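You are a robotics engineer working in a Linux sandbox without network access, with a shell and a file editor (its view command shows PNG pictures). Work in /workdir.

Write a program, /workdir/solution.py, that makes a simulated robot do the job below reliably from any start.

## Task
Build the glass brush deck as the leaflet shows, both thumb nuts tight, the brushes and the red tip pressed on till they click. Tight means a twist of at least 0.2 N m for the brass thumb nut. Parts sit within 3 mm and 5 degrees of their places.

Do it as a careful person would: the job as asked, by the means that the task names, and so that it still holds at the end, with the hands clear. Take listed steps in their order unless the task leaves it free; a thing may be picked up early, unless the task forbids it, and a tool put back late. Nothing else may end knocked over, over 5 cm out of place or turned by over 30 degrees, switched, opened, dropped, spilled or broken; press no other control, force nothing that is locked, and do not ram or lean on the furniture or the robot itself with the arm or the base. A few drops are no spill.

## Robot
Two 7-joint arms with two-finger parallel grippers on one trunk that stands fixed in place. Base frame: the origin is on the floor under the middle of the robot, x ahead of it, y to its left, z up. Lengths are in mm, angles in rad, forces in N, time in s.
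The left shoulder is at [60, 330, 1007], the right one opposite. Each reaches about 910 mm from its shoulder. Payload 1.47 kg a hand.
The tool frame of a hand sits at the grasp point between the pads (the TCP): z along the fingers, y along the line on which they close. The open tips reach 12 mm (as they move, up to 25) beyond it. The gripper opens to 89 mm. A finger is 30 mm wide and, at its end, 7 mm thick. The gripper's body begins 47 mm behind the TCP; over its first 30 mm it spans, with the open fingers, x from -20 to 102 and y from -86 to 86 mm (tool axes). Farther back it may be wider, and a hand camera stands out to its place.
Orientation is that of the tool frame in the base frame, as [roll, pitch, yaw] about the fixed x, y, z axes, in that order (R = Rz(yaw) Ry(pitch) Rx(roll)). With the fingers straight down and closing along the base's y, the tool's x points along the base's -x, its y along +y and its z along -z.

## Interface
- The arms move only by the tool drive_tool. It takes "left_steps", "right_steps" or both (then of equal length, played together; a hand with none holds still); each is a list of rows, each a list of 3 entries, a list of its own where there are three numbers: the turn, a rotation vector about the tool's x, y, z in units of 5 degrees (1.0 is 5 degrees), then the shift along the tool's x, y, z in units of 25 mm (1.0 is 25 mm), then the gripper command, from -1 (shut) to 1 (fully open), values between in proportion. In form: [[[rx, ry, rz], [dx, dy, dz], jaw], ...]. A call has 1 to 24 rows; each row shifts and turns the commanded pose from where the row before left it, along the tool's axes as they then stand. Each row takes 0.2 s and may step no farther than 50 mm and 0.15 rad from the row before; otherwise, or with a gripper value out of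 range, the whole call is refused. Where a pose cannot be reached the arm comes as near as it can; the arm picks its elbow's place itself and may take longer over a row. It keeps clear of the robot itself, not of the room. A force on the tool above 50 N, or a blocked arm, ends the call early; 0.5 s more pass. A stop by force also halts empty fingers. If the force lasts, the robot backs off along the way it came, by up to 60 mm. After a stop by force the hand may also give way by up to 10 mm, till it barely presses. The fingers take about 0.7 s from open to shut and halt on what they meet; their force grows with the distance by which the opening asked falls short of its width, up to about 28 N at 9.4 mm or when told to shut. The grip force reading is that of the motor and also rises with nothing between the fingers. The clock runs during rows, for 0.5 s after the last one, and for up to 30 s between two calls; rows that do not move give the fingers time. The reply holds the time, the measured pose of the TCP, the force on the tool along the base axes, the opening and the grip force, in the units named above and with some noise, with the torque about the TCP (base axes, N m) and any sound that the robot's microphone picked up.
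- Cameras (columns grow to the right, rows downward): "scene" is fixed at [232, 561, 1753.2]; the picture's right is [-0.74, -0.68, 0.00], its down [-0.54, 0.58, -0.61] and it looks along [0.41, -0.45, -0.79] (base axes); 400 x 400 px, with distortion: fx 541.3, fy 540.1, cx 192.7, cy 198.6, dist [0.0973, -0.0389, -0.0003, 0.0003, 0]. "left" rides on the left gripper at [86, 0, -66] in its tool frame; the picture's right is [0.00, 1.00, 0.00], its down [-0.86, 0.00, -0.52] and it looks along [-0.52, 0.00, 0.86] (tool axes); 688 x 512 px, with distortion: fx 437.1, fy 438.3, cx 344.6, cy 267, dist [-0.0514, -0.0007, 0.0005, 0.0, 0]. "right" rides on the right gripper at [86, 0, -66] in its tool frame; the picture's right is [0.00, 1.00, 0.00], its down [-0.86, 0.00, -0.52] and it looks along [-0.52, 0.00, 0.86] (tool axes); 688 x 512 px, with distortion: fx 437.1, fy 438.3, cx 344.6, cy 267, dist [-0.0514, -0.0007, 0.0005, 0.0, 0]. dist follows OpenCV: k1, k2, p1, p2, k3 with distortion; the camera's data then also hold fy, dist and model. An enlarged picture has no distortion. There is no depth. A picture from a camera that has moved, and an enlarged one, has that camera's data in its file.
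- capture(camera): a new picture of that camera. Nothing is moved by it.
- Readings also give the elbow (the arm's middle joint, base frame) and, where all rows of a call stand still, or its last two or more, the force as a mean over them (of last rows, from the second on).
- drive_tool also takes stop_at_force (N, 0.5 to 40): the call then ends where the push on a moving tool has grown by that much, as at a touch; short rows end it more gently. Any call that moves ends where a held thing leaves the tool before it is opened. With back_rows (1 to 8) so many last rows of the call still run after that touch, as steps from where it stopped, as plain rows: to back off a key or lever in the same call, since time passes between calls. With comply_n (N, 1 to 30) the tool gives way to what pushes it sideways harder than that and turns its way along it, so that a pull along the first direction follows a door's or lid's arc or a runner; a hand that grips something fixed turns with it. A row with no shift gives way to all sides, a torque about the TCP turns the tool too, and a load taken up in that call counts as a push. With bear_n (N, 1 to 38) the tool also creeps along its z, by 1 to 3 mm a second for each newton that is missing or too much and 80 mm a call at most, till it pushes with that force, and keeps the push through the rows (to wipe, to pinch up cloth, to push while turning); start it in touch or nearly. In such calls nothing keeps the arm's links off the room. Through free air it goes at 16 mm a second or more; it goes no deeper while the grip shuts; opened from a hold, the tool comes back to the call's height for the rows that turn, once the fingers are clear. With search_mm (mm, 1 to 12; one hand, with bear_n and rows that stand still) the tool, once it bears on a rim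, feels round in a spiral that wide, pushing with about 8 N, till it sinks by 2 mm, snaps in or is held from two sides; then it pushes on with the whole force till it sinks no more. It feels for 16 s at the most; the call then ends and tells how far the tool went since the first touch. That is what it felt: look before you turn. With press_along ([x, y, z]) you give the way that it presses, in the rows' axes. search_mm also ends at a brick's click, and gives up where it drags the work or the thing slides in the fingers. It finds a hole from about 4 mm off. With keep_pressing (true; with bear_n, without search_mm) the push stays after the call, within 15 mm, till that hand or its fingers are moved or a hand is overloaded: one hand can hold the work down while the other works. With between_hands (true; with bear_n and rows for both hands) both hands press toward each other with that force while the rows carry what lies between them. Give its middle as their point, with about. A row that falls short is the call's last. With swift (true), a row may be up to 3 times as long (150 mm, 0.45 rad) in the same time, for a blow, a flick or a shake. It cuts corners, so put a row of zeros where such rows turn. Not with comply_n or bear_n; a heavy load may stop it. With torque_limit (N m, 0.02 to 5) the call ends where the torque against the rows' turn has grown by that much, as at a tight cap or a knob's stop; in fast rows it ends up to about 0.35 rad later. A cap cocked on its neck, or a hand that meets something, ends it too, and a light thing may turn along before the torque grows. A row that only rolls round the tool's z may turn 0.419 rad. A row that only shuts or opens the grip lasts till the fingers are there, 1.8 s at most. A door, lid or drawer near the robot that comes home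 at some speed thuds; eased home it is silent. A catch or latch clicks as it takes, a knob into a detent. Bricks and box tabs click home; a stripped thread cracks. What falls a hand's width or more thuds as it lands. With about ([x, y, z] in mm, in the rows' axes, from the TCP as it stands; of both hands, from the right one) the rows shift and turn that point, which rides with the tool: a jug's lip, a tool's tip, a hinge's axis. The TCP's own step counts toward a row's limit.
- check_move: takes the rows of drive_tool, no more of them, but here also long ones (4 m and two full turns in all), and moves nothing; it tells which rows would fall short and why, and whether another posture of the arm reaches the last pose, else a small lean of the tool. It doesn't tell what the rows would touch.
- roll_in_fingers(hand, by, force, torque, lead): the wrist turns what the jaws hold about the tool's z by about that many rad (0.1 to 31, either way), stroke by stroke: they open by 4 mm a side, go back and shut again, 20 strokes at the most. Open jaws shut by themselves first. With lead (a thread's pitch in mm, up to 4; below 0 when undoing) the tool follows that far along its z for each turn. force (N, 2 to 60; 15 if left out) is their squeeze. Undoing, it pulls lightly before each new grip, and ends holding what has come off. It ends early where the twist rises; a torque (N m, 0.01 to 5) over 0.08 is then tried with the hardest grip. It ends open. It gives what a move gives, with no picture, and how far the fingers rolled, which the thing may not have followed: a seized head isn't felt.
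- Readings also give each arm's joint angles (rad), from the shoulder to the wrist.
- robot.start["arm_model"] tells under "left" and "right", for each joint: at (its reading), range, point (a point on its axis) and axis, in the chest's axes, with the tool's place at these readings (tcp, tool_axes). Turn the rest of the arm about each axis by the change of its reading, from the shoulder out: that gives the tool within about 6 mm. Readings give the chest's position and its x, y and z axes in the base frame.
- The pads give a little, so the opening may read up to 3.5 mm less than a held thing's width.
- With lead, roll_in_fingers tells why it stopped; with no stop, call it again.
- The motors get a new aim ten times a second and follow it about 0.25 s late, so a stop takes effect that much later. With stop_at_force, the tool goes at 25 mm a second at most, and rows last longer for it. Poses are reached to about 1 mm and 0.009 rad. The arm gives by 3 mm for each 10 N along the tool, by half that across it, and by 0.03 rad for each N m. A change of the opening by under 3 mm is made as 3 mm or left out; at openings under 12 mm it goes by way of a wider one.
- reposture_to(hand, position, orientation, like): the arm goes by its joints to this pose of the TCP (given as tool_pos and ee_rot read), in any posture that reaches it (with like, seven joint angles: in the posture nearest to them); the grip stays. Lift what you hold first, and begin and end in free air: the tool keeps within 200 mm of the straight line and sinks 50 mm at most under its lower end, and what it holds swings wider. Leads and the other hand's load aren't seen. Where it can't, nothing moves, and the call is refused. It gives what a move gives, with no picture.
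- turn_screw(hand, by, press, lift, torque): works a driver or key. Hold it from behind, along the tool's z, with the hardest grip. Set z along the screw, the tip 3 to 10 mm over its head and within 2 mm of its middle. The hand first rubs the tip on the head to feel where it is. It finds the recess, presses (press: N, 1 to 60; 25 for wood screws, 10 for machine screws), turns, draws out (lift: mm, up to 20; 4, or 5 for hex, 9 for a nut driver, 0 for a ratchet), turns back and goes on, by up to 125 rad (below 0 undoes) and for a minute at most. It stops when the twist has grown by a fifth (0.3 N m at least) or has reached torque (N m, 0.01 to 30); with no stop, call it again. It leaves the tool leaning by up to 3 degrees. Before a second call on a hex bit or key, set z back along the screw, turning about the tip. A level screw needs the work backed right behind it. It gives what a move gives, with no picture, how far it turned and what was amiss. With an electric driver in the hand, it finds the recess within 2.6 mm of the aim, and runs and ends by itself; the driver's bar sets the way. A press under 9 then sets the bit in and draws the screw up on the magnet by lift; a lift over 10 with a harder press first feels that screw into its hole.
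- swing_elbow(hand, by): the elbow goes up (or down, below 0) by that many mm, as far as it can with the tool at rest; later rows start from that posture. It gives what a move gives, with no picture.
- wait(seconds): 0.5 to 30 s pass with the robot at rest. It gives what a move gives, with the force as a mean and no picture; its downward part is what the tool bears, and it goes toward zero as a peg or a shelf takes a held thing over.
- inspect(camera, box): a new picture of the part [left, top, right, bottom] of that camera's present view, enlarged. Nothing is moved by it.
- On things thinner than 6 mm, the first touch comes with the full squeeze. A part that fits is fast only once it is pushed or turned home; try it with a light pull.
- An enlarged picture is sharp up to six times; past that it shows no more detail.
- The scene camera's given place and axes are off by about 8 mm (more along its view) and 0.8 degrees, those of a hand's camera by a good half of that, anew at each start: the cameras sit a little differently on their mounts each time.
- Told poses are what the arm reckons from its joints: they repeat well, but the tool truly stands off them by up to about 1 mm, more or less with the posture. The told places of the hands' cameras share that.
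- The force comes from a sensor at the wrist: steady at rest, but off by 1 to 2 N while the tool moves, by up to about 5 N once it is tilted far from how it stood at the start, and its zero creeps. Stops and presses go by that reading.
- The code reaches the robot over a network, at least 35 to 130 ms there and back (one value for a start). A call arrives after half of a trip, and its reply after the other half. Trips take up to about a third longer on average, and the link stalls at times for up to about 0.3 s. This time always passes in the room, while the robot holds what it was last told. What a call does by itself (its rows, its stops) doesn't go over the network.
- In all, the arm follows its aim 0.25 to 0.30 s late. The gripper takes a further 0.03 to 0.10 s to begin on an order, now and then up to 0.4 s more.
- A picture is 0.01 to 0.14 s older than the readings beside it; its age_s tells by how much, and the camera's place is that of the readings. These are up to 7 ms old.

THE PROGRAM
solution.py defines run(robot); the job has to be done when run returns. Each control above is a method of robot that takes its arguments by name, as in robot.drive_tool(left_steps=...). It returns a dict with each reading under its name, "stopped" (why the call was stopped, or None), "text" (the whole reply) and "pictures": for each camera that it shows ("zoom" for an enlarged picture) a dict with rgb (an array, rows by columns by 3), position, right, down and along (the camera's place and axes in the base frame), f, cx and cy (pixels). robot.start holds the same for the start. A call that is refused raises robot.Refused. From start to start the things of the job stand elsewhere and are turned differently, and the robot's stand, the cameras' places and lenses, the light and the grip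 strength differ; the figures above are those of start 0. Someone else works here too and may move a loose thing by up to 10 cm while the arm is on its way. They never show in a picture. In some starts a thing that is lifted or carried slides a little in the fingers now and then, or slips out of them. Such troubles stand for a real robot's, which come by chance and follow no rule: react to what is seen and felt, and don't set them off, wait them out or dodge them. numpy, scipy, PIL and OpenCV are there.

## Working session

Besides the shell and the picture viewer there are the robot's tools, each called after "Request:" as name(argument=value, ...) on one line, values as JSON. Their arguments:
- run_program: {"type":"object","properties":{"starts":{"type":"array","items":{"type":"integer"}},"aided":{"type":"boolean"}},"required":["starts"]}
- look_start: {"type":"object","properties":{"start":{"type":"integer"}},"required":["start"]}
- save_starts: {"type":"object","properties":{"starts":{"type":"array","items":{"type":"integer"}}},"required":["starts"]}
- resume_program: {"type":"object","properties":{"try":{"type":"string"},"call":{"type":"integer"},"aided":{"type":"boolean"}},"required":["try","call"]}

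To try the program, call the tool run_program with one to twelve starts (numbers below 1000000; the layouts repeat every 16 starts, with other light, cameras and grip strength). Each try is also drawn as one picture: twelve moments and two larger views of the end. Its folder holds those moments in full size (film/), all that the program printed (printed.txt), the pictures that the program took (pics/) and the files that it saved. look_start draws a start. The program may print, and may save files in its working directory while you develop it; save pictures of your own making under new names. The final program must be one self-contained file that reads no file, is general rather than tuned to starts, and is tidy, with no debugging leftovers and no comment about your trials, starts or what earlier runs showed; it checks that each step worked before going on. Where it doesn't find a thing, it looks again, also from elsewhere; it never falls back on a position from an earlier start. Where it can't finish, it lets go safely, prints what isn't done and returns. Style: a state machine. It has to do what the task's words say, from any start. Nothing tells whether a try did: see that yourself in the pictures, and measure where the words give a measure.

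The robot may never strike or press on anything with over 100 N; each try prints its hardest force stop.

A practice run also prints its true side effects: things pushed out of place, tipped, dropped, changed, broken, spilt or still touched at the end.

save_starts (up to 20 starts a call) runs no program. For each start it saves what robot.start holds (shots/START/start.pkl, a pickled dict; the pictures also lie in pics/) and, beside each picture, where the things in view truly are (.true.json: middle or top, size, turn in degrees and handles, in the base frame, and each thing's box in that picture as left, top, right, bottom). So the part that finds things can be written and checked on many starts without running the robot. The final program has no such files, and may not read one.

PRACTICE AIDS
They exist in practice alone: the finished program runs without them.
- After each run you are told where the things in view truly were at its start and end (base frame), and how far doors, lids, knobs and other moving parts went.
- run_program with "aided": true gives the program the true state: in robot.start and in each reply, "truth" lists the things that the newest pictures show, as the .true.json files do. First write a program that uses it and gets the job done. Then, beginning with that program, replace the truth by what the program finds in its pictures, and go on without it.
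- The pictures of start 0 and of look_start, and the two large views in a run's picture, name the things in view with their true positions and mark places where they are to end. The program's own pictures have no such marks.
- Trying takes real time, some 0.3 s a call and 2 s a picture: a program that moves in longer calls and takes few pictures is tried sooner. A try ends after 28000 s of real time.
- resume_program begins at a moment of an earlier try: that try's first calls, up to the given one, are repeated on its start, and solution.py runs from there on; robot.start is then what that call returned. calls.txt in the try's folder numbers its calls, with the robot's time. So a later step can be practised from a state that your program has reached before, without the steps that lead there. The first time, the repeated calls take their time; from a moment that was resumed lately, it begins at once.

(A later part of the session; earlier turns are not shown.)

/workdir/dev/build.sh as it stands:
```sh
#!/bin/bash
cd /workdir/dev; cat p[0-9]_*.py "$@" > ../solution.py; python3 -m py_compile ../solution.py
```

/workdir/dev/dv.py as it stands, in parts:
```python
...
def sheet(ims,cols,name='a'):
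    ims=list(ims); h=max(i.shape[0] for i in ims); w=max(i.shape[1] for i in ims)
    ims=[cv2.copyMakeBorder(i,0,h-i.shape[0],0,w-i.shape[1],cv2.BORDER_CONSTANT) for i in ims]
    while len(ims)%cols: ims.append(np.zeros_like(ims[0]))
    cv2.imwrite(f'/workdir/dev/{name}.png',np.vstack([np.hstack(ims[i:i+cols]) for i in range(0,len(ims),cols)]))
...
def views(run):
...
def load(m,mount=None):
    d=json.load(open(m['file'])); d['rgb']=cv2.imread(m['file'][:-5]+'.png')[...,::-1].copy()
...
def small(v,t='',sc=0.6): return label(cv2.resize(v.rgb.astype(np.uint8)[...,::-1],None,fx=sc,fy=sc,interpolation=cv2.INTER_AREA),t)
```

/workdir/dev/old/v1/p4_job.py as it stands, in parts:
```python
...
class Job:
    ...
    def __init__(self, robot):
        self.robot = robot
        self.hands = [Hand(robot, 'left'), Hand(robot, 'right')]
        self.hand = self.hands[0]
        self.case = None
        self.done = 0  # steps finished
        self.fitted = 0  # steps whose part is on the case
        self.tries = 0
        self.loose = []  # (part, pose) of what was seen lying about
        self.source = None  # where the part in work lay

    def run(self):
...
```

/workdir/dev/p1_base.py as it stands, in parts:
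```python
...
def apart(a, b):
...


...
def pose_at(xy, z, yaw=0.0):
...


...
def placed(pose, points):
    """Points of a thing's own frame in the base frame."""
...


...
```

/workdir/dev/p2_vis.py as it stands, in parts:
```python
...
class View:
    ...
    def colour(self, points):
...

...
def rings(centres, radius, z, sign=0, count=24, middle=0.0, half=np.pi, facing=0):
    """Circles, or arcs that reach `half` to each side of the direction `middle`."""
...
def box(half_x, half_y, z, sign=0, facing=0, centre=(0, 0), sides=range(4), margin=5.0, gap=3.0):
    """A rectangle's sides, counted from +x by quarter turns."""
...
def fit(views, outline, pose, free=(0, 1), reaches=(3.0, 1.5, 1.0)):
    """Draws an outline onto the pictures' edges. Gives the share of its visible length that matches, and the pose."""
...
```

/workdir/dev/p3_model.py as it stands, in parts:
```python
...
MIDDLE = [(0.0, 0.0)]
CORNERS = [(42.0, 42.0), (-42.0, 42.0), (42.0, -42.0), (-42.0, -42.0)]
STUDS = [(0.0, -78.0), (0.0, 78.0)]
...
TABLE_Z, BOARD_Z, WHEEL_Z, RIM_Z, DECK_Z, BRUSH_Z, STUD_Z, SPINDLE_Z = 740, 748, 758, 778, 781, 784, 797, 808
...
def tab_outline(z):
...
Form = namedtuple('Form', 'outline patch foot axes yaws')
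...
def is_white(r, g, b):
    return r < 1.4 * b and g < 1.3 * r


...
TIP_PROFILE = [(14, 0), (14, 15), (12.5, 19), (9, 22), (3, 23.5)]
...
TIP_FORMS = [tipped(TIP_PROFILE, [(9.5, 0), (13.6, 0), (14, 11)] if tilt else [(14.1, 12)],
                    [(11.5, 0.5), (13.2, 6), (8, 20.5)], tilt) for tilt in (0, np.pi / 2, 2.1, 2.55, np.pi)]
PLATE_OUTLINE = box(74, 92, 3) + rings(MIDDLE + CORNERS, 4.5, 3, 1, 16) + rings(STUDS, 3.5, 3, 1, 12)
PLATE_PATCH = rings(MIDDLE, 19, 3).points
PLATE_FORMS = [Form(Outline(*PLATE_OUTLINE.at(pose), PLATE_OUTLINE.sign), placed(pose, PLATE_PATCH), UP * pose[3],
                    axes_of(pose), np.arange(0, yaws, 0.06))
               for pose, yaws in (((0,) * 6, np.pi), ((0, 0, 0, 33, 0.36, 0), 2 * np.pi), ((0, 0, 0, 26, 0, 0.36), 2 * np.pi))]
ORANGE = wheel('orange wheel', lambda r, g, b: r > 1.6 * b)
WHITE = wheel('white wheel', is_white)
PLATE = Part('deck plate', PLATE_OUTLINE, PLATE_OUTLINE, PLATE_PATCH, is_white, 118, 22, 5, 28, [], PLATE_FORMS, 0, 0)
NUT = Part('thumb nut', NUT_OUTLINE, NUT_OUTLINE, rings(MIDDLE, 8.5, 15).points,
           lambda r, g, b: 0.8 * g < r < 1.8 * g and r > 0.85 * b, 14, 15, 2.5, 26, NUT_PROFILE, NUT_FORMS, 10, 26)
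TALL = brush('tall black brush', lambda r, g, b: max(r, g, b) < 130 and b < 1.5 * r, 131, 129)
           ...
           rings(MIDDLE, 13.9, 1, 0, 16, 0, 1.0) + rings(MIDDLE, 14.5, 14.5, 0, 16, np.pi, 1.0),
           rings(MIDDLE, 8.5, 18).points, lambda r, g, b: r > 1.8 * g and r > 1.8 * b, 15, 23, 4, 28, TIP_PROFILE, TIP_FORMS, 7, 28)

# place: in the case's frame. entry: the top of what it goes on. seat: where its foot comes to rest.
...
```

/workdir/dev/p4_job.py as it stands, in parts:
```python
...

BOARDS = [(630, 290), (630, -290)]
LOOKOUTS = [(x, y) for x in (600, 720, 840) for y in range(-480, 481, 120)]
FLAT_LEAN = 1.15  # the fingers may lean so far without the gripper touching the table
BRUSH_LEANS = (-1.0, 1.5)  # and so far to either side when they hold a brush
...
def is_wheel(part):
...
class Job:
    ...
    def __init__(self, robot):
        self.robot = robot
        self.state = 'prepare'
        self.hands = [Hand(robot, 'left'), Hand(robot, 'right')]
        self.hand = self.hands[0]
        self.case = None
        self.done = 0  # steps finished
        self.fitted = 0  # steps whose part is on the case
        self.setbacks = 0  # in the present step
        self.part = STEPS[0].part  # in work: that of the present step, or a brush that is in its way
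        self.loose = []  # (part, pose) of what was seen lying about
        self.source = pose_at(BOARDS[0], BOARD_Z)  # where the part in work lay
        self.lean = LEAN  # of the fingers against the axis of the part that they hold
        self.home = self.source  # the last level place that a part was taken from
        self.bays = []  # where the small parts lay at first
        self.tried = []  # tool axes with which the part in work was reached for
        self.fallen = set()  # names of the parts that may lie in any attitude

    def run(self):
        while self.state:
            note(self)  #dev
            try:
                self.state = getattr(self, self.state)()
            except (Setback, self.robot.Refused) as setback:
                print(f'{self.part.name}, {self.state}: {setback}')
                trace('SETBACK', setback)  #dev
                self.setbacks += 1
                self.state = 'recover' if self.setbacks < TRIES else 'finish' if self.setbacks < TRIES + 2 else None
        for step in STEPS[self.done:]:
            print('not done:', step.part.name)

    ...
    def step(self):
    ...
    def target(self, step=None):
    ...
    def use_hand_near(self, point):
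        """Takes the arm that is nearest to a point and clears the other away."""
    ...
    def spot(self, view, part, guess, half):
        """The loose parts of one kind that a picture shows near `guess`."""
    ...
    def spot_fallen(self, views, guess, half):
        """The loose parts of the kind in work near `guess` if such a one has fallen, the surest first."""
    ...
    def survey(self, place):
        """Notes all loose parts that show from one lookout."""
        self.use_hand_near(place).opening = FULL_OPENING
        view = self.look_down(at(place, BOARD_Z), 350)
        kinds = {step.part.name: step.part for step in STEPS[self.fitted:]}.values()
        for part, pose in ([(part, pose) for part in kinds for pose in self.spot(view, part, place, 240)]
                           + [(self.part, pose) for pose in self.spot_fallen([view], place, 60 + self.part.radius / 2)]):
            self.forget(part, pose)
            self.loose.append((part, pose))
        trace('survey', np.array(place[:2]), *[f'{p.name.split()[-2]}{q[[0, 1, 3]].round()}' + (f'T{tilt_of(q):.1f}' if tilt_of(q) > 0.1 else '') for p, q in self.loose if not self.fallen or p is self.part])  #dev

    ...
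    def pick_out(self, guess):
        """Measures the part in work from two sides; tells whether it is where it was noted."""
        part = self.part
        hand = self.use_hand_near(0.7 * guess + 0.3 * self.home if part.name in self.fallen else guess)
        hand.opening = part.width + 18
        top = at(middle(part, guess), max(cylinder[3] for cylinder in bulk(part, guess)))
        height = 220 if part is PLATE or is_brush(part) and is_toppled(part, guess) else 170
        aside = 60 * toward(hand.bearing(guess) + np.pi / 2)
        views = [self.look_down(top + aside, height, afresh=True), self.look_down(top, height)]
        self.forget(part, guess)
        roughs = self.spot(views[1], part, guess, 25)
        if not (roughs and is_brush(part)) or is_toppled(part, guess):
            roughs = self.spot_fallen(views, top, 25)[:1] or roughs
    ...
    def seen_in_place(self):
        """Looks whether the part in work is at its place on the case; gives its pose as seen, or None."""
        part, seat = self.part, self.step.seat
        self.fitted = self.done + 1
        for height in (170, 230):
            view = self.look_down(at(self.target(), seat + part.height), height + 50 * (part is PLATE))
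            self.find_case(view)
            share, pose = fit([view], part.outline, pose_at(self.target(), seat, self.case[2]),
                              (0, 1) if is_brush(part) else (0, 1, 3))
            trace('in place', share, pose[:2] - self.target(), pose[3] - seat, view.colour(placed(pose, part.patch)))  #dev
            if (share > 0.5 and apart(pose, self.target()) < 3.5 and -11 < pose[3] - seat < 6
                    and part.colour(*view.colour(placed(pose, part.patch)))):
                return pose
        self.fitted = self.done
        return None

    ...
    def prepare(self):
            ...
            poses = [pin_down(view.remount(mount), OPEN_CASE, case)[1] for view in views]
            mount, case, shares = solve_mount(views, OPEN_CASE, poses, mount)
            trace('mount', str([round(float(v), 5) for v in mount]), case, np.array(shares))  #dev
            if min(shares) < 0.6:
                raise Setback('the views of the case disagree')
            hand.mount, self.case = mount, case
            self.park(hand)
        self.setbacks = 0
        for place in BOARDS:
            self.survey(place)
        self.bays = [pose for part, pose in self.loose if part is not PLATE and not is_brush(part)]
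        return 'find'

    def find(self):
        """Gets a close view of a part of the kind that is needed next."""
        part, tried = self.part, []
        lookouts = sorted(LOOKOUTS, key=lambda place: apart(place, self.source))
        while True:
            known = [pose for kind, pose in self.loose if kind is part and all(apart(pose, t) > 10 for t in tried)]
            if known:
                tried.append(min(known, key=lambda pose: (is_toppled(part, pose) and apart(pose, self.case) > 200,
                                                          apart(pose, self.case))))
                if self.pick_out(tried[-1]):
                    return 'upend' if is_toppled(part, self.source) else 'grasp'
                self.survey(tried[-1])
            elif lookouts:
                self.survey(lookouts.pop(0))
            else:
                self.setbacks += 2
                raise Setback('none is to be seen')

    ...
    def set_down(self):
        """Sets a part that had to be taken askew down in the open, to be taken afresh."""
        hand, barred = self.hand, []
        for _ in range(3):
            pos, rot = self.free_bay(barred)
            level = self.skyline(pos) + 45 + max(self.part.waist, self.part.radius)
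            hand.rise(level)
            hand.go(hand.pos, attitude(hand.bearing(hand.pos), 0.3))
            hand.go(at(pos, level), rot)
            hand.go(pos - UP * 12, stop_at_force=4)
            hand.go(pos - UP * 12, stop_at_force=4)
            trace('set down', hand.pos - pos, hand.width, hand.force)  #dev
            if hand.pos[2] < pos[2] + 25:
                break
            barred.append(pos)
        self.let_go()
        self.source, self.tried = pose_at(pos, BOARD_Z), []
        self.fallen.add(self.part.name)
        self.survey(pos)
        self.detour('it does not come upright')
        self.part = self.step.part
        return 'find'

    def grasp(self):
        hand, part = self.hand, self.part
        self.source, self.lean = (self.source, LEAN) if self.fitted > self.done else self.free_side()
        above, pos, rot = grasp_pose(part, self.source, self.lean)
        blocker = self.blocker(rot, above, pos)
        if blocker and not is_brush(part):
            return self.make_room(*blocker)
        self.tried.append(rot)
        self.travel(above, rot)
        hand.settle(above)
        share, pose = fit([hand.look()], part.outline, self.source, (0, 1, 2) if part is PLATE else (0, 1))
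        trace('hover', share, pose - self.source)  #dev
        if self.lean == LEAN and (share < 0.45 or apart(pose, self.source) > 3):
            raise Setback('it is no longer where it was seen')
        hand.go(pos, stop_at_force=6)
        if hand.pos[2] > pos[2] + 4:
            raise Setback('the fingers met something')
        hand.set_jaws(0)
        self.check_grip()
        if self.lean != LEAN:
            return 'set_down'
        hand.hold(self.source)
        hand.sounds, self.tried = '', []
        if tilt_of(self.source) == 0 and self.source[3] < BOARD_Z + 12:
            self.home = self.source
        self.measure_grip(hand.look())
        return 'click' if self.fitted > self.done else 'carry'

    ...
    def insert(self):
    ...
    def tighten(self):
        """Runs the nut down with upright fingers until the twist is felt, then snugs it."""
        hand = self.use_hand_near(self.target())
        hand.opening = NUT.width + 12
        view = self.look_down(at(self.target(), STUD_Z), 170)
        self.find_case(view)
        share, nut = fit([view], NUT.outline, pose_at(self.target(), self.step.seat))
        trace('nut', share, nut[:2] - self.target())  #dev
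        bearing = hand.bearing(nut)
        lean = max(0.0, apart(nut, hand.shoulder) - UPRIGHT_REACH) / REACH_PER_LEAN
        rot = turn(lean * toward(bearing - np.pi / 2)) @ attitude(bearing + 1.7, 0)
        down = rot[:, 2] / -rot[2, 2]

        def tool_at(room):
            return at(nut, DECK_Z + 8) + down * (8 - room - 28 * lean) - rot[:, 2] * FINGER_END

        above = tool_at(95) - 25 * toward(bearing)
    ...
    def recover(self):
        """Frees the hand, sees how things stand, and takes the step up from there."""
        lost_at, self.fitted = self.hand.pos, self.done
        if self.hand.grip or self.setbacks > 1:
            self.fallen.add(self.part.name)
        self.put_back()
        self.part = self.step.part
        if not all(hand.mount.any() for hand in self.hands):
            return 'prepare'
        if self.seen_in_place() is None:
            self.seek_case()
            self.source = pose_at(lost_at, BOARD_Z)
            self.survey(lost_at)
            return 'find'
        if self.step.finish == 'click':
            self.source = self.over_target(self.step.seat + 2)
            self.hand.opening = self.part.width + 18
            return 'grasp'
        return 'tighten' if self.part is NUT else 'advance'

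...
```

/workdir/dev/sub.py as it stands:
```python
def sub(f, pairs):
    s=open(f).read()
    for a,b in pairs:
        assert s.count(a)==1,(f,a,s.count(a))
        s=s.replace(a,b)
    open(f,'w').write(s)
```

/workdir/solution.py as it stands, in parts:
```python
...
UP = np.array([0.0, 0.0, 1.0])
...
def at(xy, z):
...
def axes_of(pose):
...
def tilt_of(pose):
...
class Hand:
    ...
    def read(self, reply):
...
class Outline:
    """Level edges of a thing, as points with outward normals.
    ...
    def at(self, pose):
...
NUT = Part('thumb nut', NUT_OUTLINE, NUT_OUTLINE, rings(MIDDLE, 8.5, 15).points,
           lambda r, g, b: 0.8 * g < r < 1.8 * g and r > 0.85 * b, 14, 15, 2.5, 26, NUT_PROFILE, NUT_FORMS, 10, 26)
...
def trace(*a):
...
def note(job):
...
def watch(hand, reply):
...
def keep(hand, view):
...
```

View /workdir/runs/070_start59/film.png

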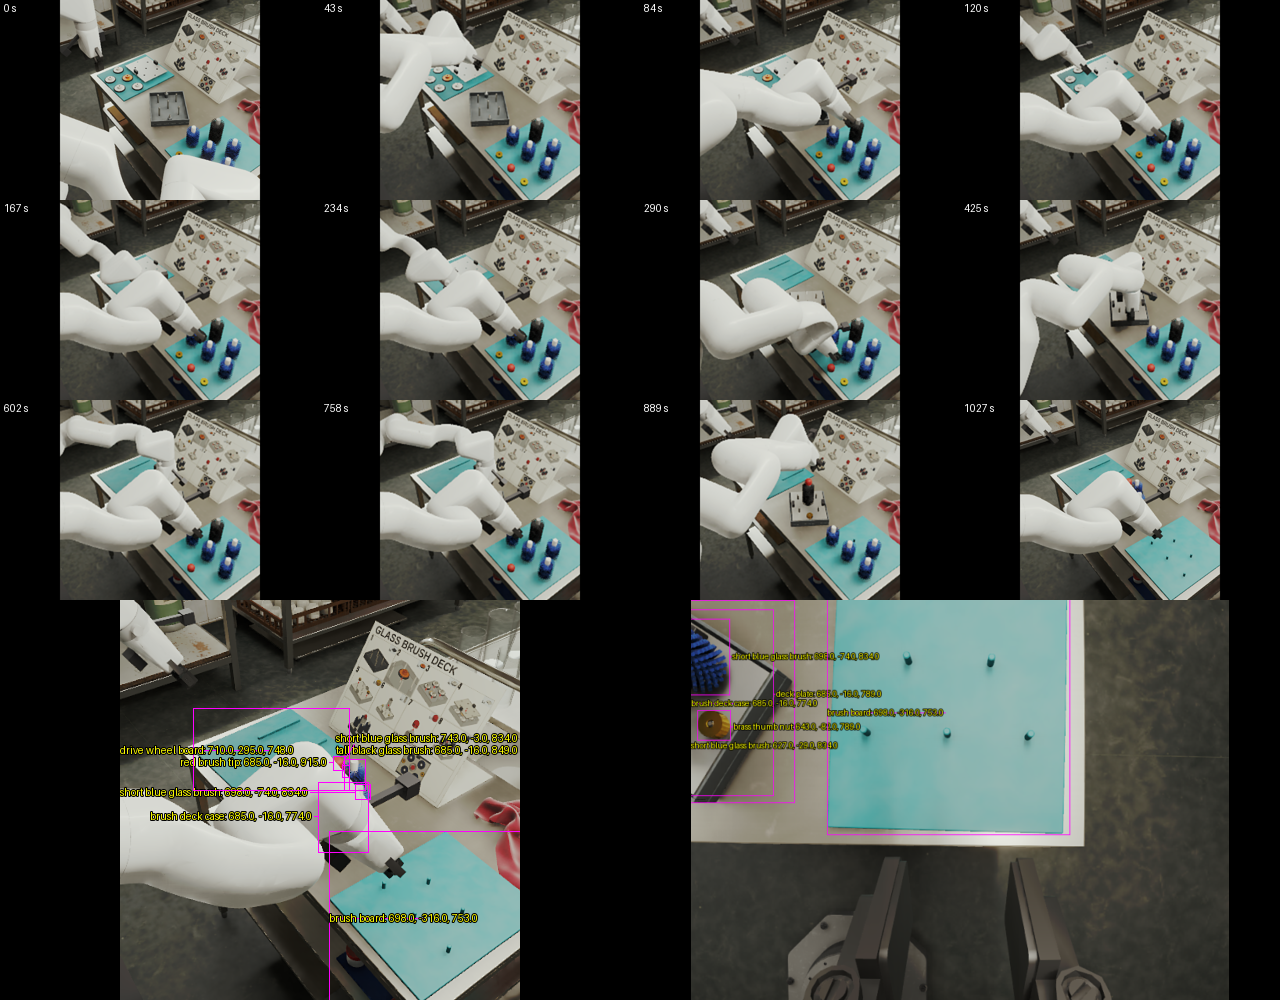

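```bash
cd /workdir/dev && cat > t32.py <<'E'
import glob,re,collections,numpy as np
names=['orange']+['white']*4+['plate']+['nut']*2+['tall','tip']+['blue']*4
D=collections.defaultdict(list)
for f in sorted(glob.glob('/workdir/runs/0[2-9]*/log.txt')):
    run=f.split('/')[3]
    for l in open(f):
        m=re.match(r'\d+ #\d+ \[(\d+)(\w+)\] in place ([\d.]+) \[(.*?)\] (\S+) \[(.*?)\]',l)
        if m and float(m[3])>0.6 and int(m[1])<14:
            D[names[int(m[1])]+' inplace'].append((run,np.array(m[6].split(),float)))
        m=re.match(r'\d+ #\d+ \[(\d+)(\w+)\]   spot ([a-z ]+) ([\d.]+) \[(.*?)\] \[(.*?)\]',l)
        if m and float(m[4])>0.75:
            D[m[3]+' spot'].append((run,np.array(m[6].split(),float)))
np.set_printoptions(precision=2,suppress=True,linewidth=200)
for k,v in sorted(D.items()):
    c=np.array([x[1] for x in v]); print(k,len(v))
    for nm,q in (('r/b',c[:,0]/c[:,2]),('g/b',c[:,1]/c[:,2]),('r/g',c[:,0]/c[:,1]),('max',c.max(1))):
        s=np.sort(q); print('   ',nm,s[:4],np.percentile(q,[10,50,90]),s[-4:])
E
python3 t32.py; python3 - <<'E'
import sys; sys.path.insert(0,'/workdir/dev')
from dv import *
V=views('070_start57'); 
ims=[small(load(m),f"{m['n']} {m['state']} {m['side']}") for m in V if m['n'] in (42,53,69,71,204,268)]
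sheet(ims,3)
E
```

```text
deck plate spot 57
    r/b [0.88 0.95 0.98 0.99] [1.01 1.06 1.14] [1.18 1.18 1.19 1.2 ]
    g/b [0.99 1.01 1.01 1.03] [1.03 1.05 1.1 ] [1.11 1.11 1.12 1.12]
    r/g [0.89 0.95 0.95 0.97] [0.98 1.   1.05] [1.06 1.07 1.08 1.08]
    max [149.48 153.64 158.36 161.48] [162.54 181.23 198.52] [201.35 201.73 203.71 255.84]
nut inplace 119
    r/b [1.83 1.95 2.54 2.66] [3.2  4.06 5.34] [5.83 5.94 6.   7.44]
    g/b [1.82 1.94 2.54 2.6 ] [3.06 3.67 4.48] [4.76 4.79 4.8  5.5 ]
    r/g [1.   1.   1.01 1.01] [1.05 1.11 1.2 ] [1.25 1.27 1.34 1.35]
    max [141.03 147.   152.51 153.5 ] [161.84 185.57 219.13] [237.65 240.69 254.89 255.87]
orange inplace 41
    r/b [1.44 1.45 1.46 1.46] [1.47 2.13 2.66] [2.82 2.97 3.01 3.43]
    g/b [1.36 1.36 1.37 1.37] [1.38 1.79 2.17] [2.19 2.37 2.38 2.6 ]
    r/g [1.02 1.06 1.06 1.06] [1.06 1.16 1.25] [1.26 1.27 1.31 1.32]
    max [165.94 173.95 174.01 174.49] [174.87 192.38 213.28] [214.95 215.42 218.8  255.57]
orange wheel spot 58
    r/b [2.81 3.36 3.41 3.41] [3.48 4.05 4.61] [4.86 4.93 5.07 5.08]
    g/b [2.47 2.73 2.74 2.76] [2.81 3.07 3.43] [3.5  3.5  3.51 3.55]
    r/g [1.14 1.18 1.2  1.2 ] [1.23 1.31 1.39] [1.4  1.42 1.44 1.45]
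    max [167.27 168.08 169.39 172.03] [176.74 194.21 208.65] [212.64 213.03 214.41 255.76]
plate inplace 36
    r/b [0.85 0.94 0.98 0.98] [0.98 1.04 2.02] [2.06 2.09 2.44 2.61]
    g/b [0.97 1.   1.   1.  ] [1.   1.04 1.74] [1.77 1.79 1.93 2.02]
    r/g [0.88 0.94 0.97 0.97] [0.97 1.   1.16] [1.17 1.17 1.26 1.29]
    max [167.11 172.01 178.99 180.34] [181.47 201.08 219.08] [219.64 224.41 226.62 255.94]
red tip spot 58
    r/b [2.35 2.67 2.75 2.78] [2.96 3.48 3.93] [4.11 4.14 4.23 4.82]
    g/b [0.99 1.09 1.13 1.16] [1.21 1.29 1.39] [1.41 1.44 1.44 1.47]
    r/g [1.92 2.09 2.1  2.21] [2.31 2.75 3.05] [3.19 3.26 3.36 3.51]
    max [162.8  165.1  165.49 167.45] [169.68 191.78 216.21] [224.93 232.38 240.08 255.81]
short blue brush spot 230
    r/b [0.24 0.25 0.25 0.25] [0.28 0.31 0.36] [0.38 0.38 0.39 0.39]
    g/b [0.42 0.43 0.44 0.45] [0.47 0.52 0.57] [0.61 0.62 0.63 0.64]
    r/g [0.5  0.52 0.52 0.53] [0.55 0.6  0.66] [0.7  0.71 0.71 0.73]
    max [ 96.18  96.23 101.51 102.05] [116.09 134.21 154.72] [170.96 172.61 175.96 181.49]
tall black brush spot 68
    r/b [0.93 0.93 0.97 1.  ] [1.02 1.13 1.23] [1.3  1.3  1.31 1.47]
    g/b [0.94 0.95 1.01 1.01] [1.03 1.09 1.15] [1.19 1.19 1.22 1.23]
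    r/g [0.92 0.95 0.96 0.98] [0.99 1.04 1.09] [1.11 1.12 1.13 1.21]
    max [26.23 27.03 27.68 28.05] [30.33 38.05 44.24] [47.06 47.19 50.66 51.9 ]
thumb nut spot 535
    r/b [0.98 0.98 0.98 0.98] [0.99 1.33 1.45] [2.09 2.16 2.71 3.01]
    g/b [1.03 1.05 1.05 1.05] [1.05 1.4  1.52] [1.97 2.17 2.41 2.77]
    r/g [0.94 0.94 0.94 0.94] [0.94 0.95 1.04] [1.09 1.09 1.12 1.12]
    max [183.29 185.29 187.38 188.27] [204.4  221.03 241.71] [255.74 255.82 255.87 255.97]
white inplace 132
    r/b [0.85 0.85 0.85 0.85] [0.98 1.03 1.12] [1.14 1.14 1.14 1.14]
    g/b [0.96 0.97 0.97 0.97] [1.   1.03 1.07] [1.08 1.08 1.08 1.08]
    r/g [0.88 0.88 0.88 0.88] [0.97 1.   1.04] [1.06 1.06 1.07 1.07]
    max [167.18 170.79 171.45 174.05] [183.87 204.44 228.84] [255.86 255.89 255.93 255.99]
white wheel spot 248
    r/b [0.85 0.85 0.85 0.86] [0.98 1.03 1.1 ] [1.15 1.15 1.15 1.15]
    g/b [0.97 0.97 0.97 0.97] [1.01 1.03 1.07] [1.09 1.09 1.09 1.09]
    r/g [0.88 0.88 0.88 0.88] [0.97 0.99 1.04] [1.06 1.06 1.06 1.06]
    max [157.54 158.19 158.94 161.94] [184.52 201.34 218.09] [255.94 255.97 255.99 256.  ]
```

View /workdir/dev/a.png

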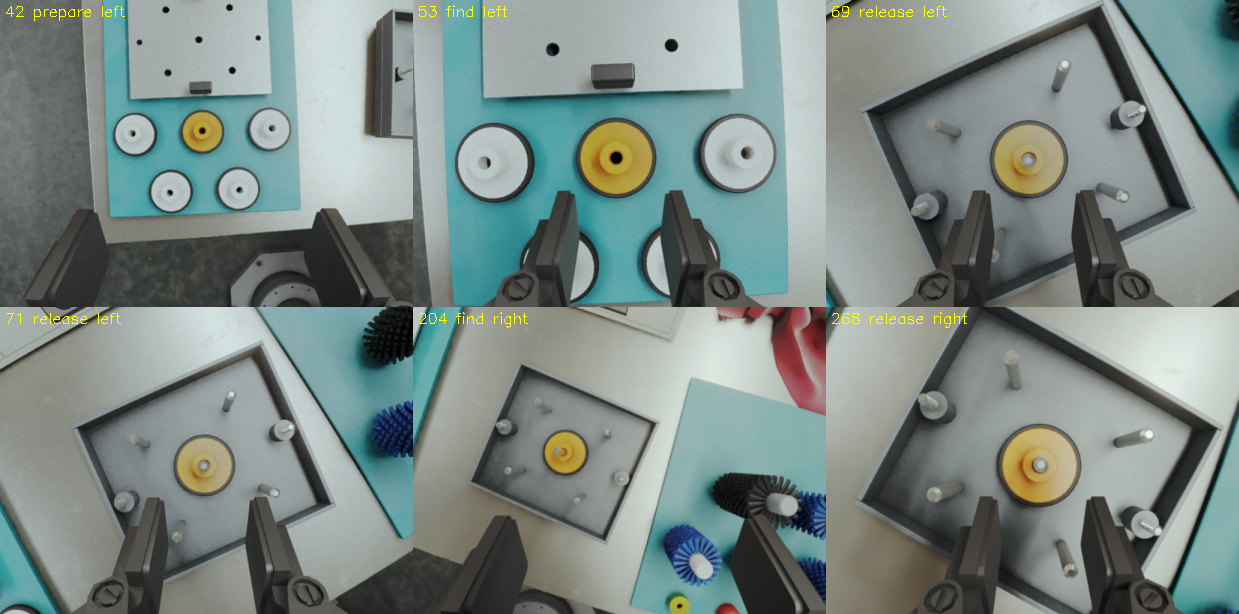

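```bash
cd /workdir/dev && grep -h '\[[0-4]recover\] in place' ../runs/0[2-9]*/log.txt | awk '{print $6}' | sort -n | uniq -c | tr '\n' ' '; echo; grep -h '\[5recover\] in place' ../runs/0[2-9]*/log.txt | cut -c1-120 | head -12; echo; grep -h '\[[67]recover\] in place' ../runs/0[2-9]*/log.txt | awk '{print $6}' | sort -n | uniq -c | tr '\n' ' '; echo; for r in 60 61 64 65; do echo == $r; grep -B6 -A22 SETBACK ../runs/070_start$r/log.txt | grep -v '   form\|  spot' | sed -E 's/ +/ /g; s/(black|blue|deck)\[[^]]*\] ?//g' | cut -c1-170 | head -22; done
```

```text
      3 0.00       2 0.07       2 0.08      10 0.09       9 0.10      15 0.11       3 0.12      12 0.13       8 0.14      10 0.15       5 0.16       7 0.17       3 0.18       1 0.20       1 0.79       1 0.81       3 0.82       1 0.83 
282 #205 [5recover] in place 0.65 [-2.5  0.1] 1.43 [199.34 154.73  76.5 ]
283 #207 [5recover] in place 0.64 [0.22 1.02] -5.92 [219.64 174.03  90.03]
378 #241 [5recover] in place 0.46 [-0.09 -0.02] 0.93 [194.61 171.32  88.41]
379 #243 [5recover] in place 0.59 [-0.08  1.25] -5.32 [204.61 185.76 111.27]
475 #279 [5recover] in place 0.47 [0.29 0.  ] 1.27 [193.64 171.04  92.14]
476 #281 [5recover] in place 0.73 [ 2.06 -0.16] 3.13 [204.89 186.88 114.16]
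575 #317 [5recover] in place 0.46 [0.02 0.03] 1.04 [185.18 163.23  88.36]
576 #319 [5recover] in place 0.61 [-0.12  1.24] -5.12 [204.17 185.56 112.49]
674 #355 [5recover] in place 0.45 [-0.3   0.06] 1.14 [212.33 187.71 102.51]
676 #357 [5recover] in place 0.61 [-0.4  -1.41] -5.37 [201.02 181.34 112.38]
227 #179 [5recover] in place 0.66 [-2.68  0.21] 1.30 [183.53 157.42  88.02]
228 #181 [5recover] in place 0.57 [-0.15  1.79] -3.42 [216.13 186.31 108.5 ]

     18 0.33       5 0.35      31 0.38       6 0.40       1 0.42       1 0.44 
== 60
103 #69 [0release] case 0.97 [692.65 -37.21 0.08 0. 0. 0. ]
103 #69 [0release] in place 0.77 [0.44 0.22] 0.49 [195.16 158.1 75.5 ]
110 #75 [1find] rough [658.48 192.87 0. 749.15 0. 0. ]
110 #75 [1find] picked 0.89 [658.55 193.01 0. 748.26 0. 0.01]
114 #77 [1grasp] hover 0.00 [0. 0. 0. 0. 0. 0.]
114 #77 [1grasp] SETBACK it is no longer where it was seen
119 #81 [1recover] case 0.94 [692.96 -37.16 0.08 0. 0. 0. ]
119 #81 [1recover] in place 0.09 [-0.48 0.24] 15.14 [133.87 126.6 112.62]
120 #83 [1recover] case 0.96 [692.23 -37.18 0.08 0. 0. 0. ]
120 #83 [1recover] in place 0.10 [-0.02 0.34] 23.27 [148.43 140.21 125.15]
122 #85 [1recover] case 0.97 [692.25 -36.91 0.08 0. 0. 0. ]
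125 #87 [1recover] survey [651.8 194.5] thumb[ 574. -389. 749.] thumb[ 574. -249. 748.] red[ 575. -318. 754.] white[642. 276. 753.] white[583. 237. 754.] white[660. 368. 
136 #93 [1find] rough [582.06 238.09 0. 749.23 0. 0. ]
136 #93 [1find] picked 0.89 [582.04 238.19 0. 748.79 0.01 0.01]
136 #93 [1grasp] free side 45.60 [582.04 238.19 -0.57 748. 0. 0. ] 0.55
142 #98 [1grasp] hover 1.00 [-0.06 -0.47 0. 0. 0. 0. ]
145 #101 [1grasp] in hand 1.00 [ 0.16 -0.19 0. 0. 0. 0. ] 21.10
150 #104 [1carry] in hand 0.93 [ 0.26 -0.32 0. 0. 0. 0. ] 21.10
150 #104 [1carry] case 0.91 [692.91 -37.45 0.08 0. 0. 0. ]
158 #110 [1insert] lower [731.89 7.75 -0.45 758.24 -0. -0. ] 758 [2.2 0.2 0.9]
161 #114 [1release] case 0.94 [692.73 -37.23 0.08 0. 0. 0. ]
161 #114 [1release] in place 0.78 [0.28 0.12] 1.05 [188.15 180.33 167.11]
== 61
202 #138 [3release] case 0.92 [707.11 -5.89 0.3 0. 0. 0. ]
202 #138 [3release] in place 0.86 [0.34 0.2 ] 1.04 [183.83 183.83 176.54]
209 #144 [4find] rough [681.39 382. 0. 749. 0. 0. ]
209 #144 [4find] picked 0.93 [681.33 382.12 0. 748.45 0. 0.01]
214 #147 [4grasp] hover 0.00 [-1.53 -0.81 0. 0. 0. 0. ]
214 #147 [4grasp] SETBACK it is no longer where it was seen
221 #152 [4recover] case 0.97 [706.94 -5.73 0.3 0. 0. 0. ]
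221 #152 [4recover] in place 0.14 [-0.05 0.17] 21.01 [124.03 129.52 126.55]
223 #154 [4recover] case 0.95 [706.63 -5.56 0.3 0. 0. 0. ]
223 #154 [4recover] in place 0.17 [0.94 0.38] 42.28 [129.47 134.76 131.37]
225 #156 [4recover] case 0.96 [706.49 -5.29 0.3 0. 0. 0. ]
228 #158 [4recover] survey [674.5 381.5] thumb[ 573. -386. 749.] thumb[ 572. -246. 746.] red[ 574. -316. 754.] white[623. 378. 753.] 
238 #164 [4find] rough [622.55 377.44 0. 748.93 0. 0. ]
238 #164 [4find] picked 0.92 [622.55 377.61 0. 748.09 0.01 0.01]
238 #164 [4grasp] free side 45.60 [622.55 377.61 -0.32 748. 0. 0. ] 0.55
243 #167 [4grasp] hover 1.00 [ 0.17 -0.5 0. 0. 0. 0. ]
246 #170 [4grasp] in hand 0.92 [0.67 0.54 0. 0. 0. 0. ] 21.30
252 #173 [4carry] in hand 0.92 [-0.55 0.57 0. 0. 0. 0. ] 21.30
252 #173 [4carry] case 0.92 [706.83 -5.63 0.3 0. 0. 0. ]
257 #176 [4insert] lower [679.38 -58.49 -0.56 758. -0. 0. ] 758 [-0.1 -0.1 0.9]
261 #180 [4release] case 0.95 [706.93 -5.96 0.3 0. 0. 0. ]
261 #180 [4release] in place 0.82 [ 0.11 -0. ] 0.95 [202.59 202.8 194.72]
== 64
530 #265 [7find] rough [ 574.59 -366.14 0. 748.06 0. 0. ]
530 #265 [7find] picked 0.99 [ 574.5 -366.13 0. 748.21 0. 0. ]
537 #270 [7grasp] hover 1.00 [0.04 0.03 0. 0. 0. 0. ]
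540 #273 [7grasp] in hand 1.00 [-0.07 0.28 0. 0. 0. 0. ] 26.80
541 #274 [7carry] !! right [ 566.7 -365.3 853.7] 0.00 {'stopped': 'stopped in row 4 (right hand): the held thing left the tool; the commanded pose is now the measured one
541 #274 [7carry] SETBACK it is not in the jaws as it should be
549 #280 [7recover] case 0.59 [732.22 -23.79 -0.26 0. 0. 0. ]
549 #280 [7recover] in place 0.38 [ 0.06 -0.17] -11.38 [177.06 179.39 170.8 ]
551 #282 [7recover] case 0.66 [731.99 -25.5 -0.26 0. 0. 0. ]
551 #282 [7recover] in place 0.38 [0.66 1.83] -9.53 [188.25 192.24 184.05]
553 #284 [7recover] case 0.79 [732.16 -24.54 -0.26 0. 0. 0. ]
== 65
513 #246 [6tighten] case 0.64 [686.33 15.17 0.28 0. 0. 0. ]
513 #246 [6tighten] in place 1.00 [-0.17 0.21] -7.03 [195.83 171.22 48.94]
522 #252 [7find] rough [ 570.23 -367.58 0. 747.68 0. 0. ]
522 #252 [7find] picked 0.97 [ 570.29 -367.55 0. 747.19 0. 0. ]
528 #256 [7grasp] hover 0.00 [0. 0. 0. 0. 0. 0.]
528 #256 [7grasp] SETBACK it is no longer where it was seen
534 #260 [7recover] case 0.65 [686.19 15.4 0.28 0. 0. 0. ]
534 #260 [7recover] in place 0.38 [ 0.9 -0.43] -11.04 [196.42 186.86 175.78]
536 #262 [7recover] case 0.59 [686.81 13.92 0.28 0. 0. 0. ]
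536 #262 [7recover] in place 0.40 [0.24 1.2 ] -6.15 [211.48 202.38 192.33]
538 #264 [7recover] case 0.66 [686.91 14.7 0.28 0. 0. 0. ]
542 #266 [7recover] survey [ 563.1 -366.8] thumb[ 612. -326. 749.] red[ 576. -299. 754.] 
551 #272 [7find] rough [ 612.31 -325.06 0. 747.74 0. 0. ]
551 #272 [7find] picked 0.99 [ 612.24 -325.13 0. 748.48 0. 0. ]
551 #272 [7grasp] free side 33.29 [ 612.24 -325.13 0.21 748. 0. 0. ] 0.55
560 #278 [7grasp] rough [ 648.25 -392.12 0. 748.33 0. 0. ]
560 #278 [7grasp] picked 0.97 [ 648.19 -392.08 0. 747.45 0. 0. ]
560 #278 [7upend] side grasp 36.56 [ 643.01 -393.11 822.86] [ 0.51 0.1 -0.85] 0.55 336
576 #287 [7upend] upend [ 0.59 -0.19 -0.16] 48.30
576 #287 [7set_down] bay 36.98 [591.44 244.28 825.86] [ 0.45 0.26 -0.85]
597 #292 [7set_down] set down [ 1.46 0.62 -2.96] 48.30 [-0.3 -1.1 1. ]
606 #298 [7set_down] survey [591.44 244.28] 
```

```bash
cd /workdir/dev && grep -h '\[5release\] in place' ../runs/0[2-9]*/log.txt | awk '{print $6}' | sort -n | uniq -c | tr '\n' ' '; echo;  grep -h '\[[67]release\] in place' ../runs/0[2-9]*/log.txt | awk '{print $6}' | sort -n | uniq -c | tr '\n' ' '; echo; grep -h '\[[0-4]release\] in place' ../runs/0[2-9]*/log.txt | awk '{print $6}' | sort -n | uniq -c | tr '\n' ' '; echo; grep -h '\[\(8\|9\|1[0-3]\)recover\] in place' ../runs/0[2-9]*/log.txt | awk '{print $3, $6}' | sort -n | uniq -c | tr '\n' ' '; echo; for f in ../runs/070*/log.txt; do echo $f $(grep -c 'press.*snap' $f) $(grep -c 'eased' $f) $(grep -c '\] tight' $f) $(grep -c '!!' $f); done; grep -h '!!' ../runs/070*/log.txt | cut -c1-220 | head -20
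```

```text
      1 0.54       1 0.60       2 0.62       1 0.64       3 0.65       1 0.66       2 0.67       2 0.68       1 0.69       2 0.70       5 0.71       1 0.72       1 0.74       4 0.75       2 0.76       4 0.77       5 0.78       3 0.79       4 0.80       1 0.82 
      1 0.83       1 0.85       3 0.88       9 0.90      11 0.92      16 0.94      24 0.96      17 0.98      10 1.00 
      1 0.71       2 0.72       1 0.73       3 0.74       4 0.75       4 0.76       8 0.77      17 0.78      13 0.79      15 0.80      21 0.81      19 0.82      21 0.83      31 0.84      18 0.85      16 0.86      19 0.87      17 0.88       8 0.89       5 0.90       3 0.91       1 0.93 
     16 [10recover] 0.00       2 [12recover] 0.00      12 [13recover] 0.00      41 [8recover] 0.00       1 [8recover] 0.15      12 [9recover] 0.00 
../runs/070_start57/log.txt 6 6 2 0
../runs/070_start58/log.txt 6 6 2 0
../runs/070_start59/log.txt 6 6 2 1
../runs/070_start60/log.txt 6 6 2 0
../runs/070_start61/log.txt 6 6 2 0
../runs/070_start62/log.txt 6 6 2 0
../runs/070_start63/log.txt 6 6 2 0
../runs/070_start64/log.txt 6 6 2 1
../runs/070_start65/log.txt 6 6 2 1
../runs/070_start66/log.txt 6 6 2 0
../runs/070_start67/log.txt 6 6 2 0
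../runs/070_start68/log.txt 6 6 2 1
312 #218 [6insert] !! right [636.2 -85.5 819. ] 24.80 {'stopped': 'stopped in row 10 (right hand): it sank and bears again, or is held from two sides; the commanded pose is now '}
541 #274 [7carry] !! right [ 566.7 -365.3  853.7] 0.00 {'stopped': 'stopped in row 4 (right hand): the held thing left the tool; the commanded pose is now the measured one'}
650 #321 [7insert] !! right [657.2  87.  819.2] 24.80 {'stopped': 'stopped in row 10 (right hand): it sank and bears again, or is held from two sides; the commanded pose is now '}
566 #274 [7insert] !! right [693.7  63.2 817.8] 26.80 {'stopped': 'stopped in row 10 (right hand): it sank and bears again, or is held from two sides; the commanded pose is now '}
```

```bash
cd /workdir/dev && cat > t33.py <<'E'
from dv import *
A={'old':PLATE_OUTLINE,'tabs':tab_outline(3)+box(74,92,3,-1,sides=(0,2)),'tabs+holes':tab_outline(3)+box(74,92,3,-1,sides=(0,2))+rings(MIDDLE + CORNERS, 4.5, 3, 1, 16) + rings(STUDS, 3.5, 3, 1, 12),'tabonly':tab_outline(3)}
R={}
for d in sorted(glob.glob('/workdir/runs/0[3-9]*')):
    run=os.path.basename(d)
    if not os.path.exists(d+'/views.pkl'): continue
    for m in views(run):
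        if m['done']==5 and m['fitted']==6 and m['state'] in('release','recover'):
            v=load(m); g=pose_at(m['case'],RIM_Z,m['case'][2])
            col=v.colour(placed(g,PLATE_PATCH)); pres=col[0]<1.3*col[2]
            r=[fit([v],o,g,(0,1,3)) for o in A.values()]
            R.setdefault(pres,[]).append([x[0] for x in r]+[r[1][1][3]-RIM_Z, apart(r[1][1],g)])
for k,v in R.items():
    print(k,len(v)); print(np.percentile(v,[0,5,50,95,100],axis=0))
E
python3 t33.py
```

```text
True 56
[[ 0.22  0.08  0.06  0.   -5.68  0.01]
 [ 0.23  0.11  0.09  0.   -5.38  0.33]
 [ 0.68  0.66  0.61  0.57  1.06  0.88]
 [ 0.83  0.81  0.72  0.74  3.23  1.54]
 [ 0.86  0.86  0.76  0.87  7.3   2.71]]
False 20
[[ 0.39  0.32  0.31  0.37 -9.19  0.18]
 [ 0.44  0.32  0.31  0.38 -9.15  0.4 ]
 [ 0.57  0.52  0.44  0.39 -6.16  1.1 ]
 [ 0.72  0.58  0.5   0.44 -5.71  2.39]
 [ 0.73  0.59  0.51  0.44 -5.59  2.55]]
```

```bash
cd /workdir/dev && python3 - <<'E'
from sub import sub
sub('p3_model.py',[
("return r < 1.4 * b and g < 1.3 * r","return r < 1.3 * b and g < 1.3 * r"),
("lambda r, g, b: r > 1.6 * b)","lambda r, g, b: r > 1.3 * b)"),
("0.8 * g < r < 1.8 * g and","0.8 * g < r < 1.55 * g and"),
("""PLATE_FORMS = [Form(Outline(*PLATE_OUTLINE.at(pose), PLATE_OUTLINE.sign), placed(pose, PLATE_PATCH), UP * pose[3],
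                    axes_of(pose), np.arange(0, yaws, 0.06))
               for pose, yaws in (((0,) * 6, np.pi), ((0, 0, 0, 33, 0.36, 0), 2 * np.pi), ((0, 0, 0, 26, 0, 0.36), 2 * np.pi))]
""","""PLATE_FORMS = [Form(Outline(*PLATE_OUTLINE.at(pose), PLATE_OUTLINE.sign), placed(pose, PLATE_PATCH), UP * pose[3],
                    axes_of(pose), np.arange(0, 2 * np.pi if tilt_of(pose) else np.pi, 0.06))
               for pose in ((0, 0, 0, 0, 0, 0), (0, 0, 0, 33, 0.36, 0), (0, 0, 0, 26, 0, 0.36))]

"""),
("""           rings(MIDDLE, 8.5, 18).points, lambda r, g, b: r > 1.8 * g and r > 1.8 * b, 15, 23, 4, 28, TIP_PROFILE, TIP_FORMS, 7, 28)
""","""           rings(MIDDLE, 8.5, 18).points, lambda r, g, b: r > 1.55 * max(g, b),
           15, 23, 4, 28, TIP_PROFILE, TIP_FORMS, 7, 28)
"""),
])
sub('p4_job.py',[
("""BOARDS = [(630, 290), (630, -290)]
LOOKOUTS = [(x, y) for x in (600, 720, 840) for y in range(-480, 481, 120)]
""","""OVERVIEWS = [(630, 290), (630, -290)]  # the table is looked over from above these points first
LOOKOUTS = [(x, y) for x in (600, 720, 840) for y in range(-480, 481, 120)]  # and from these when a part is missed
"""),
("""        self.source = pose_at(BOARDS[0], BOARD_Z)  # where the part in work lay
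""","""        self.source = None  # where the part in work lay
"""),
("""        self.home = self.source  # the last level""","""        self.home = None  # the last level"""),
("except (Setback, self.robot.Refused) as setback:","except (Setback, self.robot.Refused, ValueError, cv2.error) as setback:"),
("""        for part, pose in ([(part, pose) for part in kinds for pose in self.spot(view, part, place, 240)]
                           + [(self.part, pose) for pose in self.spot_fallen([view], place, 60 + self.part.radius / 2)]):
""","""        upright = [(part, pose) for part in kinds for pose in self.spot(view, part, place, 240)]
        fallen = [(self.part, pose) for pose in self.spot_fallen([view], place, 60 + self.part.radius / 2)]
        for part, pose in upright + fallen:
"""),
("""        hand = self.use_hand_near(0.7 * guess + 0.3 * self.home if part.name in self.fallen else guess)
""","""        strayed = part.name in self.fallen and self.home is not None
        hand = self.use_hand_near(0.7 * guess + 0.3 * self.home if strayed else guess)
"""),
("""                    and part.colour(*view.colour(placed(pose, part.patch)))):
                return pose
""","""                    and (is_wheel(part) or part.colour(*view.colour(placed(pose, part.patch))))):
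                return pose
"""),
("for place in BOARDS:","for place in OVERVIEWS:"),
("key=lambda place: apart(place, self.source))","key=lambda place: apart(place, self.hand.pos))"),
("""        self.source, self.tried = pose_at(pos, BOARD_Z), []
""","""        self.tried = []
"""),
("""        if tilt_of(self.source) == 0 and self.source[3] < BOARD_Z + 12:
""","""        if self.home is None or (tilt_of(self.source) == 0 and self.source[3] < BOARD_Z + 12):
"""),
("""            self.source = pose_at(lost_at, BOARD_Z)
""",""),
])
E
cat > final.sh <<'E'
#!/bin/bash
cd /workdir/dev; cat p[0-9]_*.py | grep -v '#dev$' > ../solution.py; python3 -m py_compile ../solution.py
awk 'length>120{print FILENAME": "FNR": "length}' ../solution.py; grep -n 'trace\|note(\|watch(\|keep(\|#dev' ../solution.py; python3 -m pyflakes ../solution.py 2>&1 | head; wc -l ../solution.py
E
chmod +x final.sh; ./final.sh; python3 - <<'E'
import ast,re
src=open('/workdir/solution.py').read()
t=ast.parse(src)
names=[n.name for n in ast.walk(t) if isinstance(n,(ast.FunctionDef,ast.ClassDef))]+[x.id for n in t.body if isinstance(n,ast.Assign) for y in n.targets for x in ast.walk(y) if isinstance(x,ast.Name)]
for n in names:
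    if len(re.findall(r'\b'+n+r'\b',src))<2: print('unused',n)
for f in ast.walk(t):
    if isinstance(f,ast.FunctionDef):
        st={n.id for n in ast.walk(f) if isinstance(n,ast.Name) and isinstance(n.ctx,ast.Store)}|{a.arg for a in f.args.args}
        ld={n.id for n in ast.walk(f) if isinstance(n,ast.Name) and isinstance(n.ctx,ast.Load)}
        if st-ld-{'_','self'}: print(f.name,st-ld)
E
```

```text
python3.13: No module named pyflakes
1298 ../solution.py
unused __add__
tighten {'_', 'share'}
```

```bash
cd /workdir/dev && python3 - <<'E'
from sub import sub
sub('p4_job.py',[("""        share, nut = fit([view], NUT.outline, pose_at(self.target(), self.step.seat))
        trace('nut', share, nut[:2] - self.target())  #dev
""","""        nut = fit([view], NUT.outline, pose_at(self.target(), self.step.seat))[1]
        trace('nut', nut[:2] - self.target())  #dev
""")])
E
./final.sh; grep -n -B3 -A2 '^# -----' ../solution.py | head -70; grep -n '#' ../solution.py | grep -v '# ----' | cut -c1-150
```

```text
python3.13: No module named pyflakes
1298 ../solution.py
23-    """A step went wrong in a way that another try may mend."""
24-
25-
26:# ---------------------------------------------------------------- geometry
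27-# A pose is x, y, yaw, the height of the thing's foot, and its tilt about x and y.
28-
--
103-    return nodes[way[1:]] if way[-1] == 1 else None
104-
105-
106:# ---------------------------------------------------------------- the arms
107-
108-class Hand:
--
254-        return view
255-
256-
257:# ---------------------------------------------------------------- seeing
258-
259-class View:
--
468-    return state[:6], pose_at(state[6:8], 0, state[8]), shares
469-
470-
471:# ---------------------------------------------------------------- the kit
472-# The case's own x is along its short side. Its outlines carry true heights, those of parts start at the foot.
473-
--
600-         + [Step(SHORT, place, SPINDLE_Z, BRUSH_Z, 'click') for place in CORNERS])
601-
602-
603:# ---------------------------------------------------------------- the job
604-
605-OVERVIEWS = [(630, 290), (630, -290)]  # the table is looked over from above these points first
13:LEAN = 0.545  # with the fingers leaning so far, the hand's camera looks straight down
15:CORNER = np.array([-15.0, 0.0, FINGER_END])  # the lowest edge of leaning fingers
18:WRIST, WRIST_REACH = 228.0, 675.0  # the wrist lies so far behind the tool, and so far at most from the shoulder
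19:CLEAR_Z = 1005.0  # a tool at this height passes over everything of the kit
27:# A pose is x, y, yaw, the height of the thing's foot, and its tilt about x and y.
126:        self.twist = np.abs(reply[self.side + '_joint angles'])[[2, 4]].max()  # of the upper arm or the forearm
472:# The case's own x is along its short side. Its outlines carry true heights, those of parts start at the foot.
494:# What the gripper must keep off, as upright cylinders: x, y, radius, top.
500:# A form is how a fallen part looks from above in one attitude. foot, axes: the part's own frame within it.
536:# outline: as seen from above. in_hand: as seen between the jaws. patch: where its colour shows.
537:# pinch: height of the fingers' lowest edge over the foot. width: what the jaws read on it.
538:# waist, girth: the height and the width at which it is taken when it has fallen over.
591:# place: in the case's frame. entry: the top of what it goes on. seat: where its foot comes to rest.
592:# finish: the state that makes it fast.
605:OVERVIEWS = [(630, 290), (630, -290)]  # the table is looked over from above these points first
606:LOOKOUTS = [(x, y) for x in (600, 720, 840) for y in range(-480, 481, 120)]  # and from these when a part is missed
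607:FLAT_LEAN = 1.15  # the fingers may lean so far without the gripper touching the table
608:BRUSH_LEANS = (-1.0, 1.5)  # and so far to either side when they hold a brush
609:WAIST_AT = np.array([-3.0, 0.0, 15.0])  # where a toppled part is held, in the tool's axes
644:        if is_brush(part) and abs(form.axes[2, 2]) < 0.4:  # lying, its two ends look much alike
698:        self.done = 0  # steps finished
699:        self.fitted = 0  # steps whose part is on the case
700:        self.setbacks = 0  # in the present step
701:        self.part = STEPS[0].part  # in work: that of the present step, or a brush that is in its way
702:        self.loose = []  # (part, pose) of what was seen lying about
703:        self.source = None  # where the part in work lay
704:        self.lean = LEAN  # of the fingers against the axis of the part that they hold
705:        self.home = None  # the last level place that a part was taken from
706:        self.bays = []  # where the small parts lay at first
707:        self.tried = []  # tool axes with which the part in work was reached for
708:        self.fallen = set()  # names of the parts that may lie in any attitude
875:            least += 0.12  # away from where it was, it takes a better match
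994:        if not BRUSH_LEANS[0] < lean < BRUSH_LEANS[1]:  # it is laid down again, to be taken in a better way
```

```bash
cd /workdir/dev && mkdir -p old/v7 && cp p[0-9]_*.py old/v7/ && ./build.sh x_dev.py
```

```text
(no output)
```

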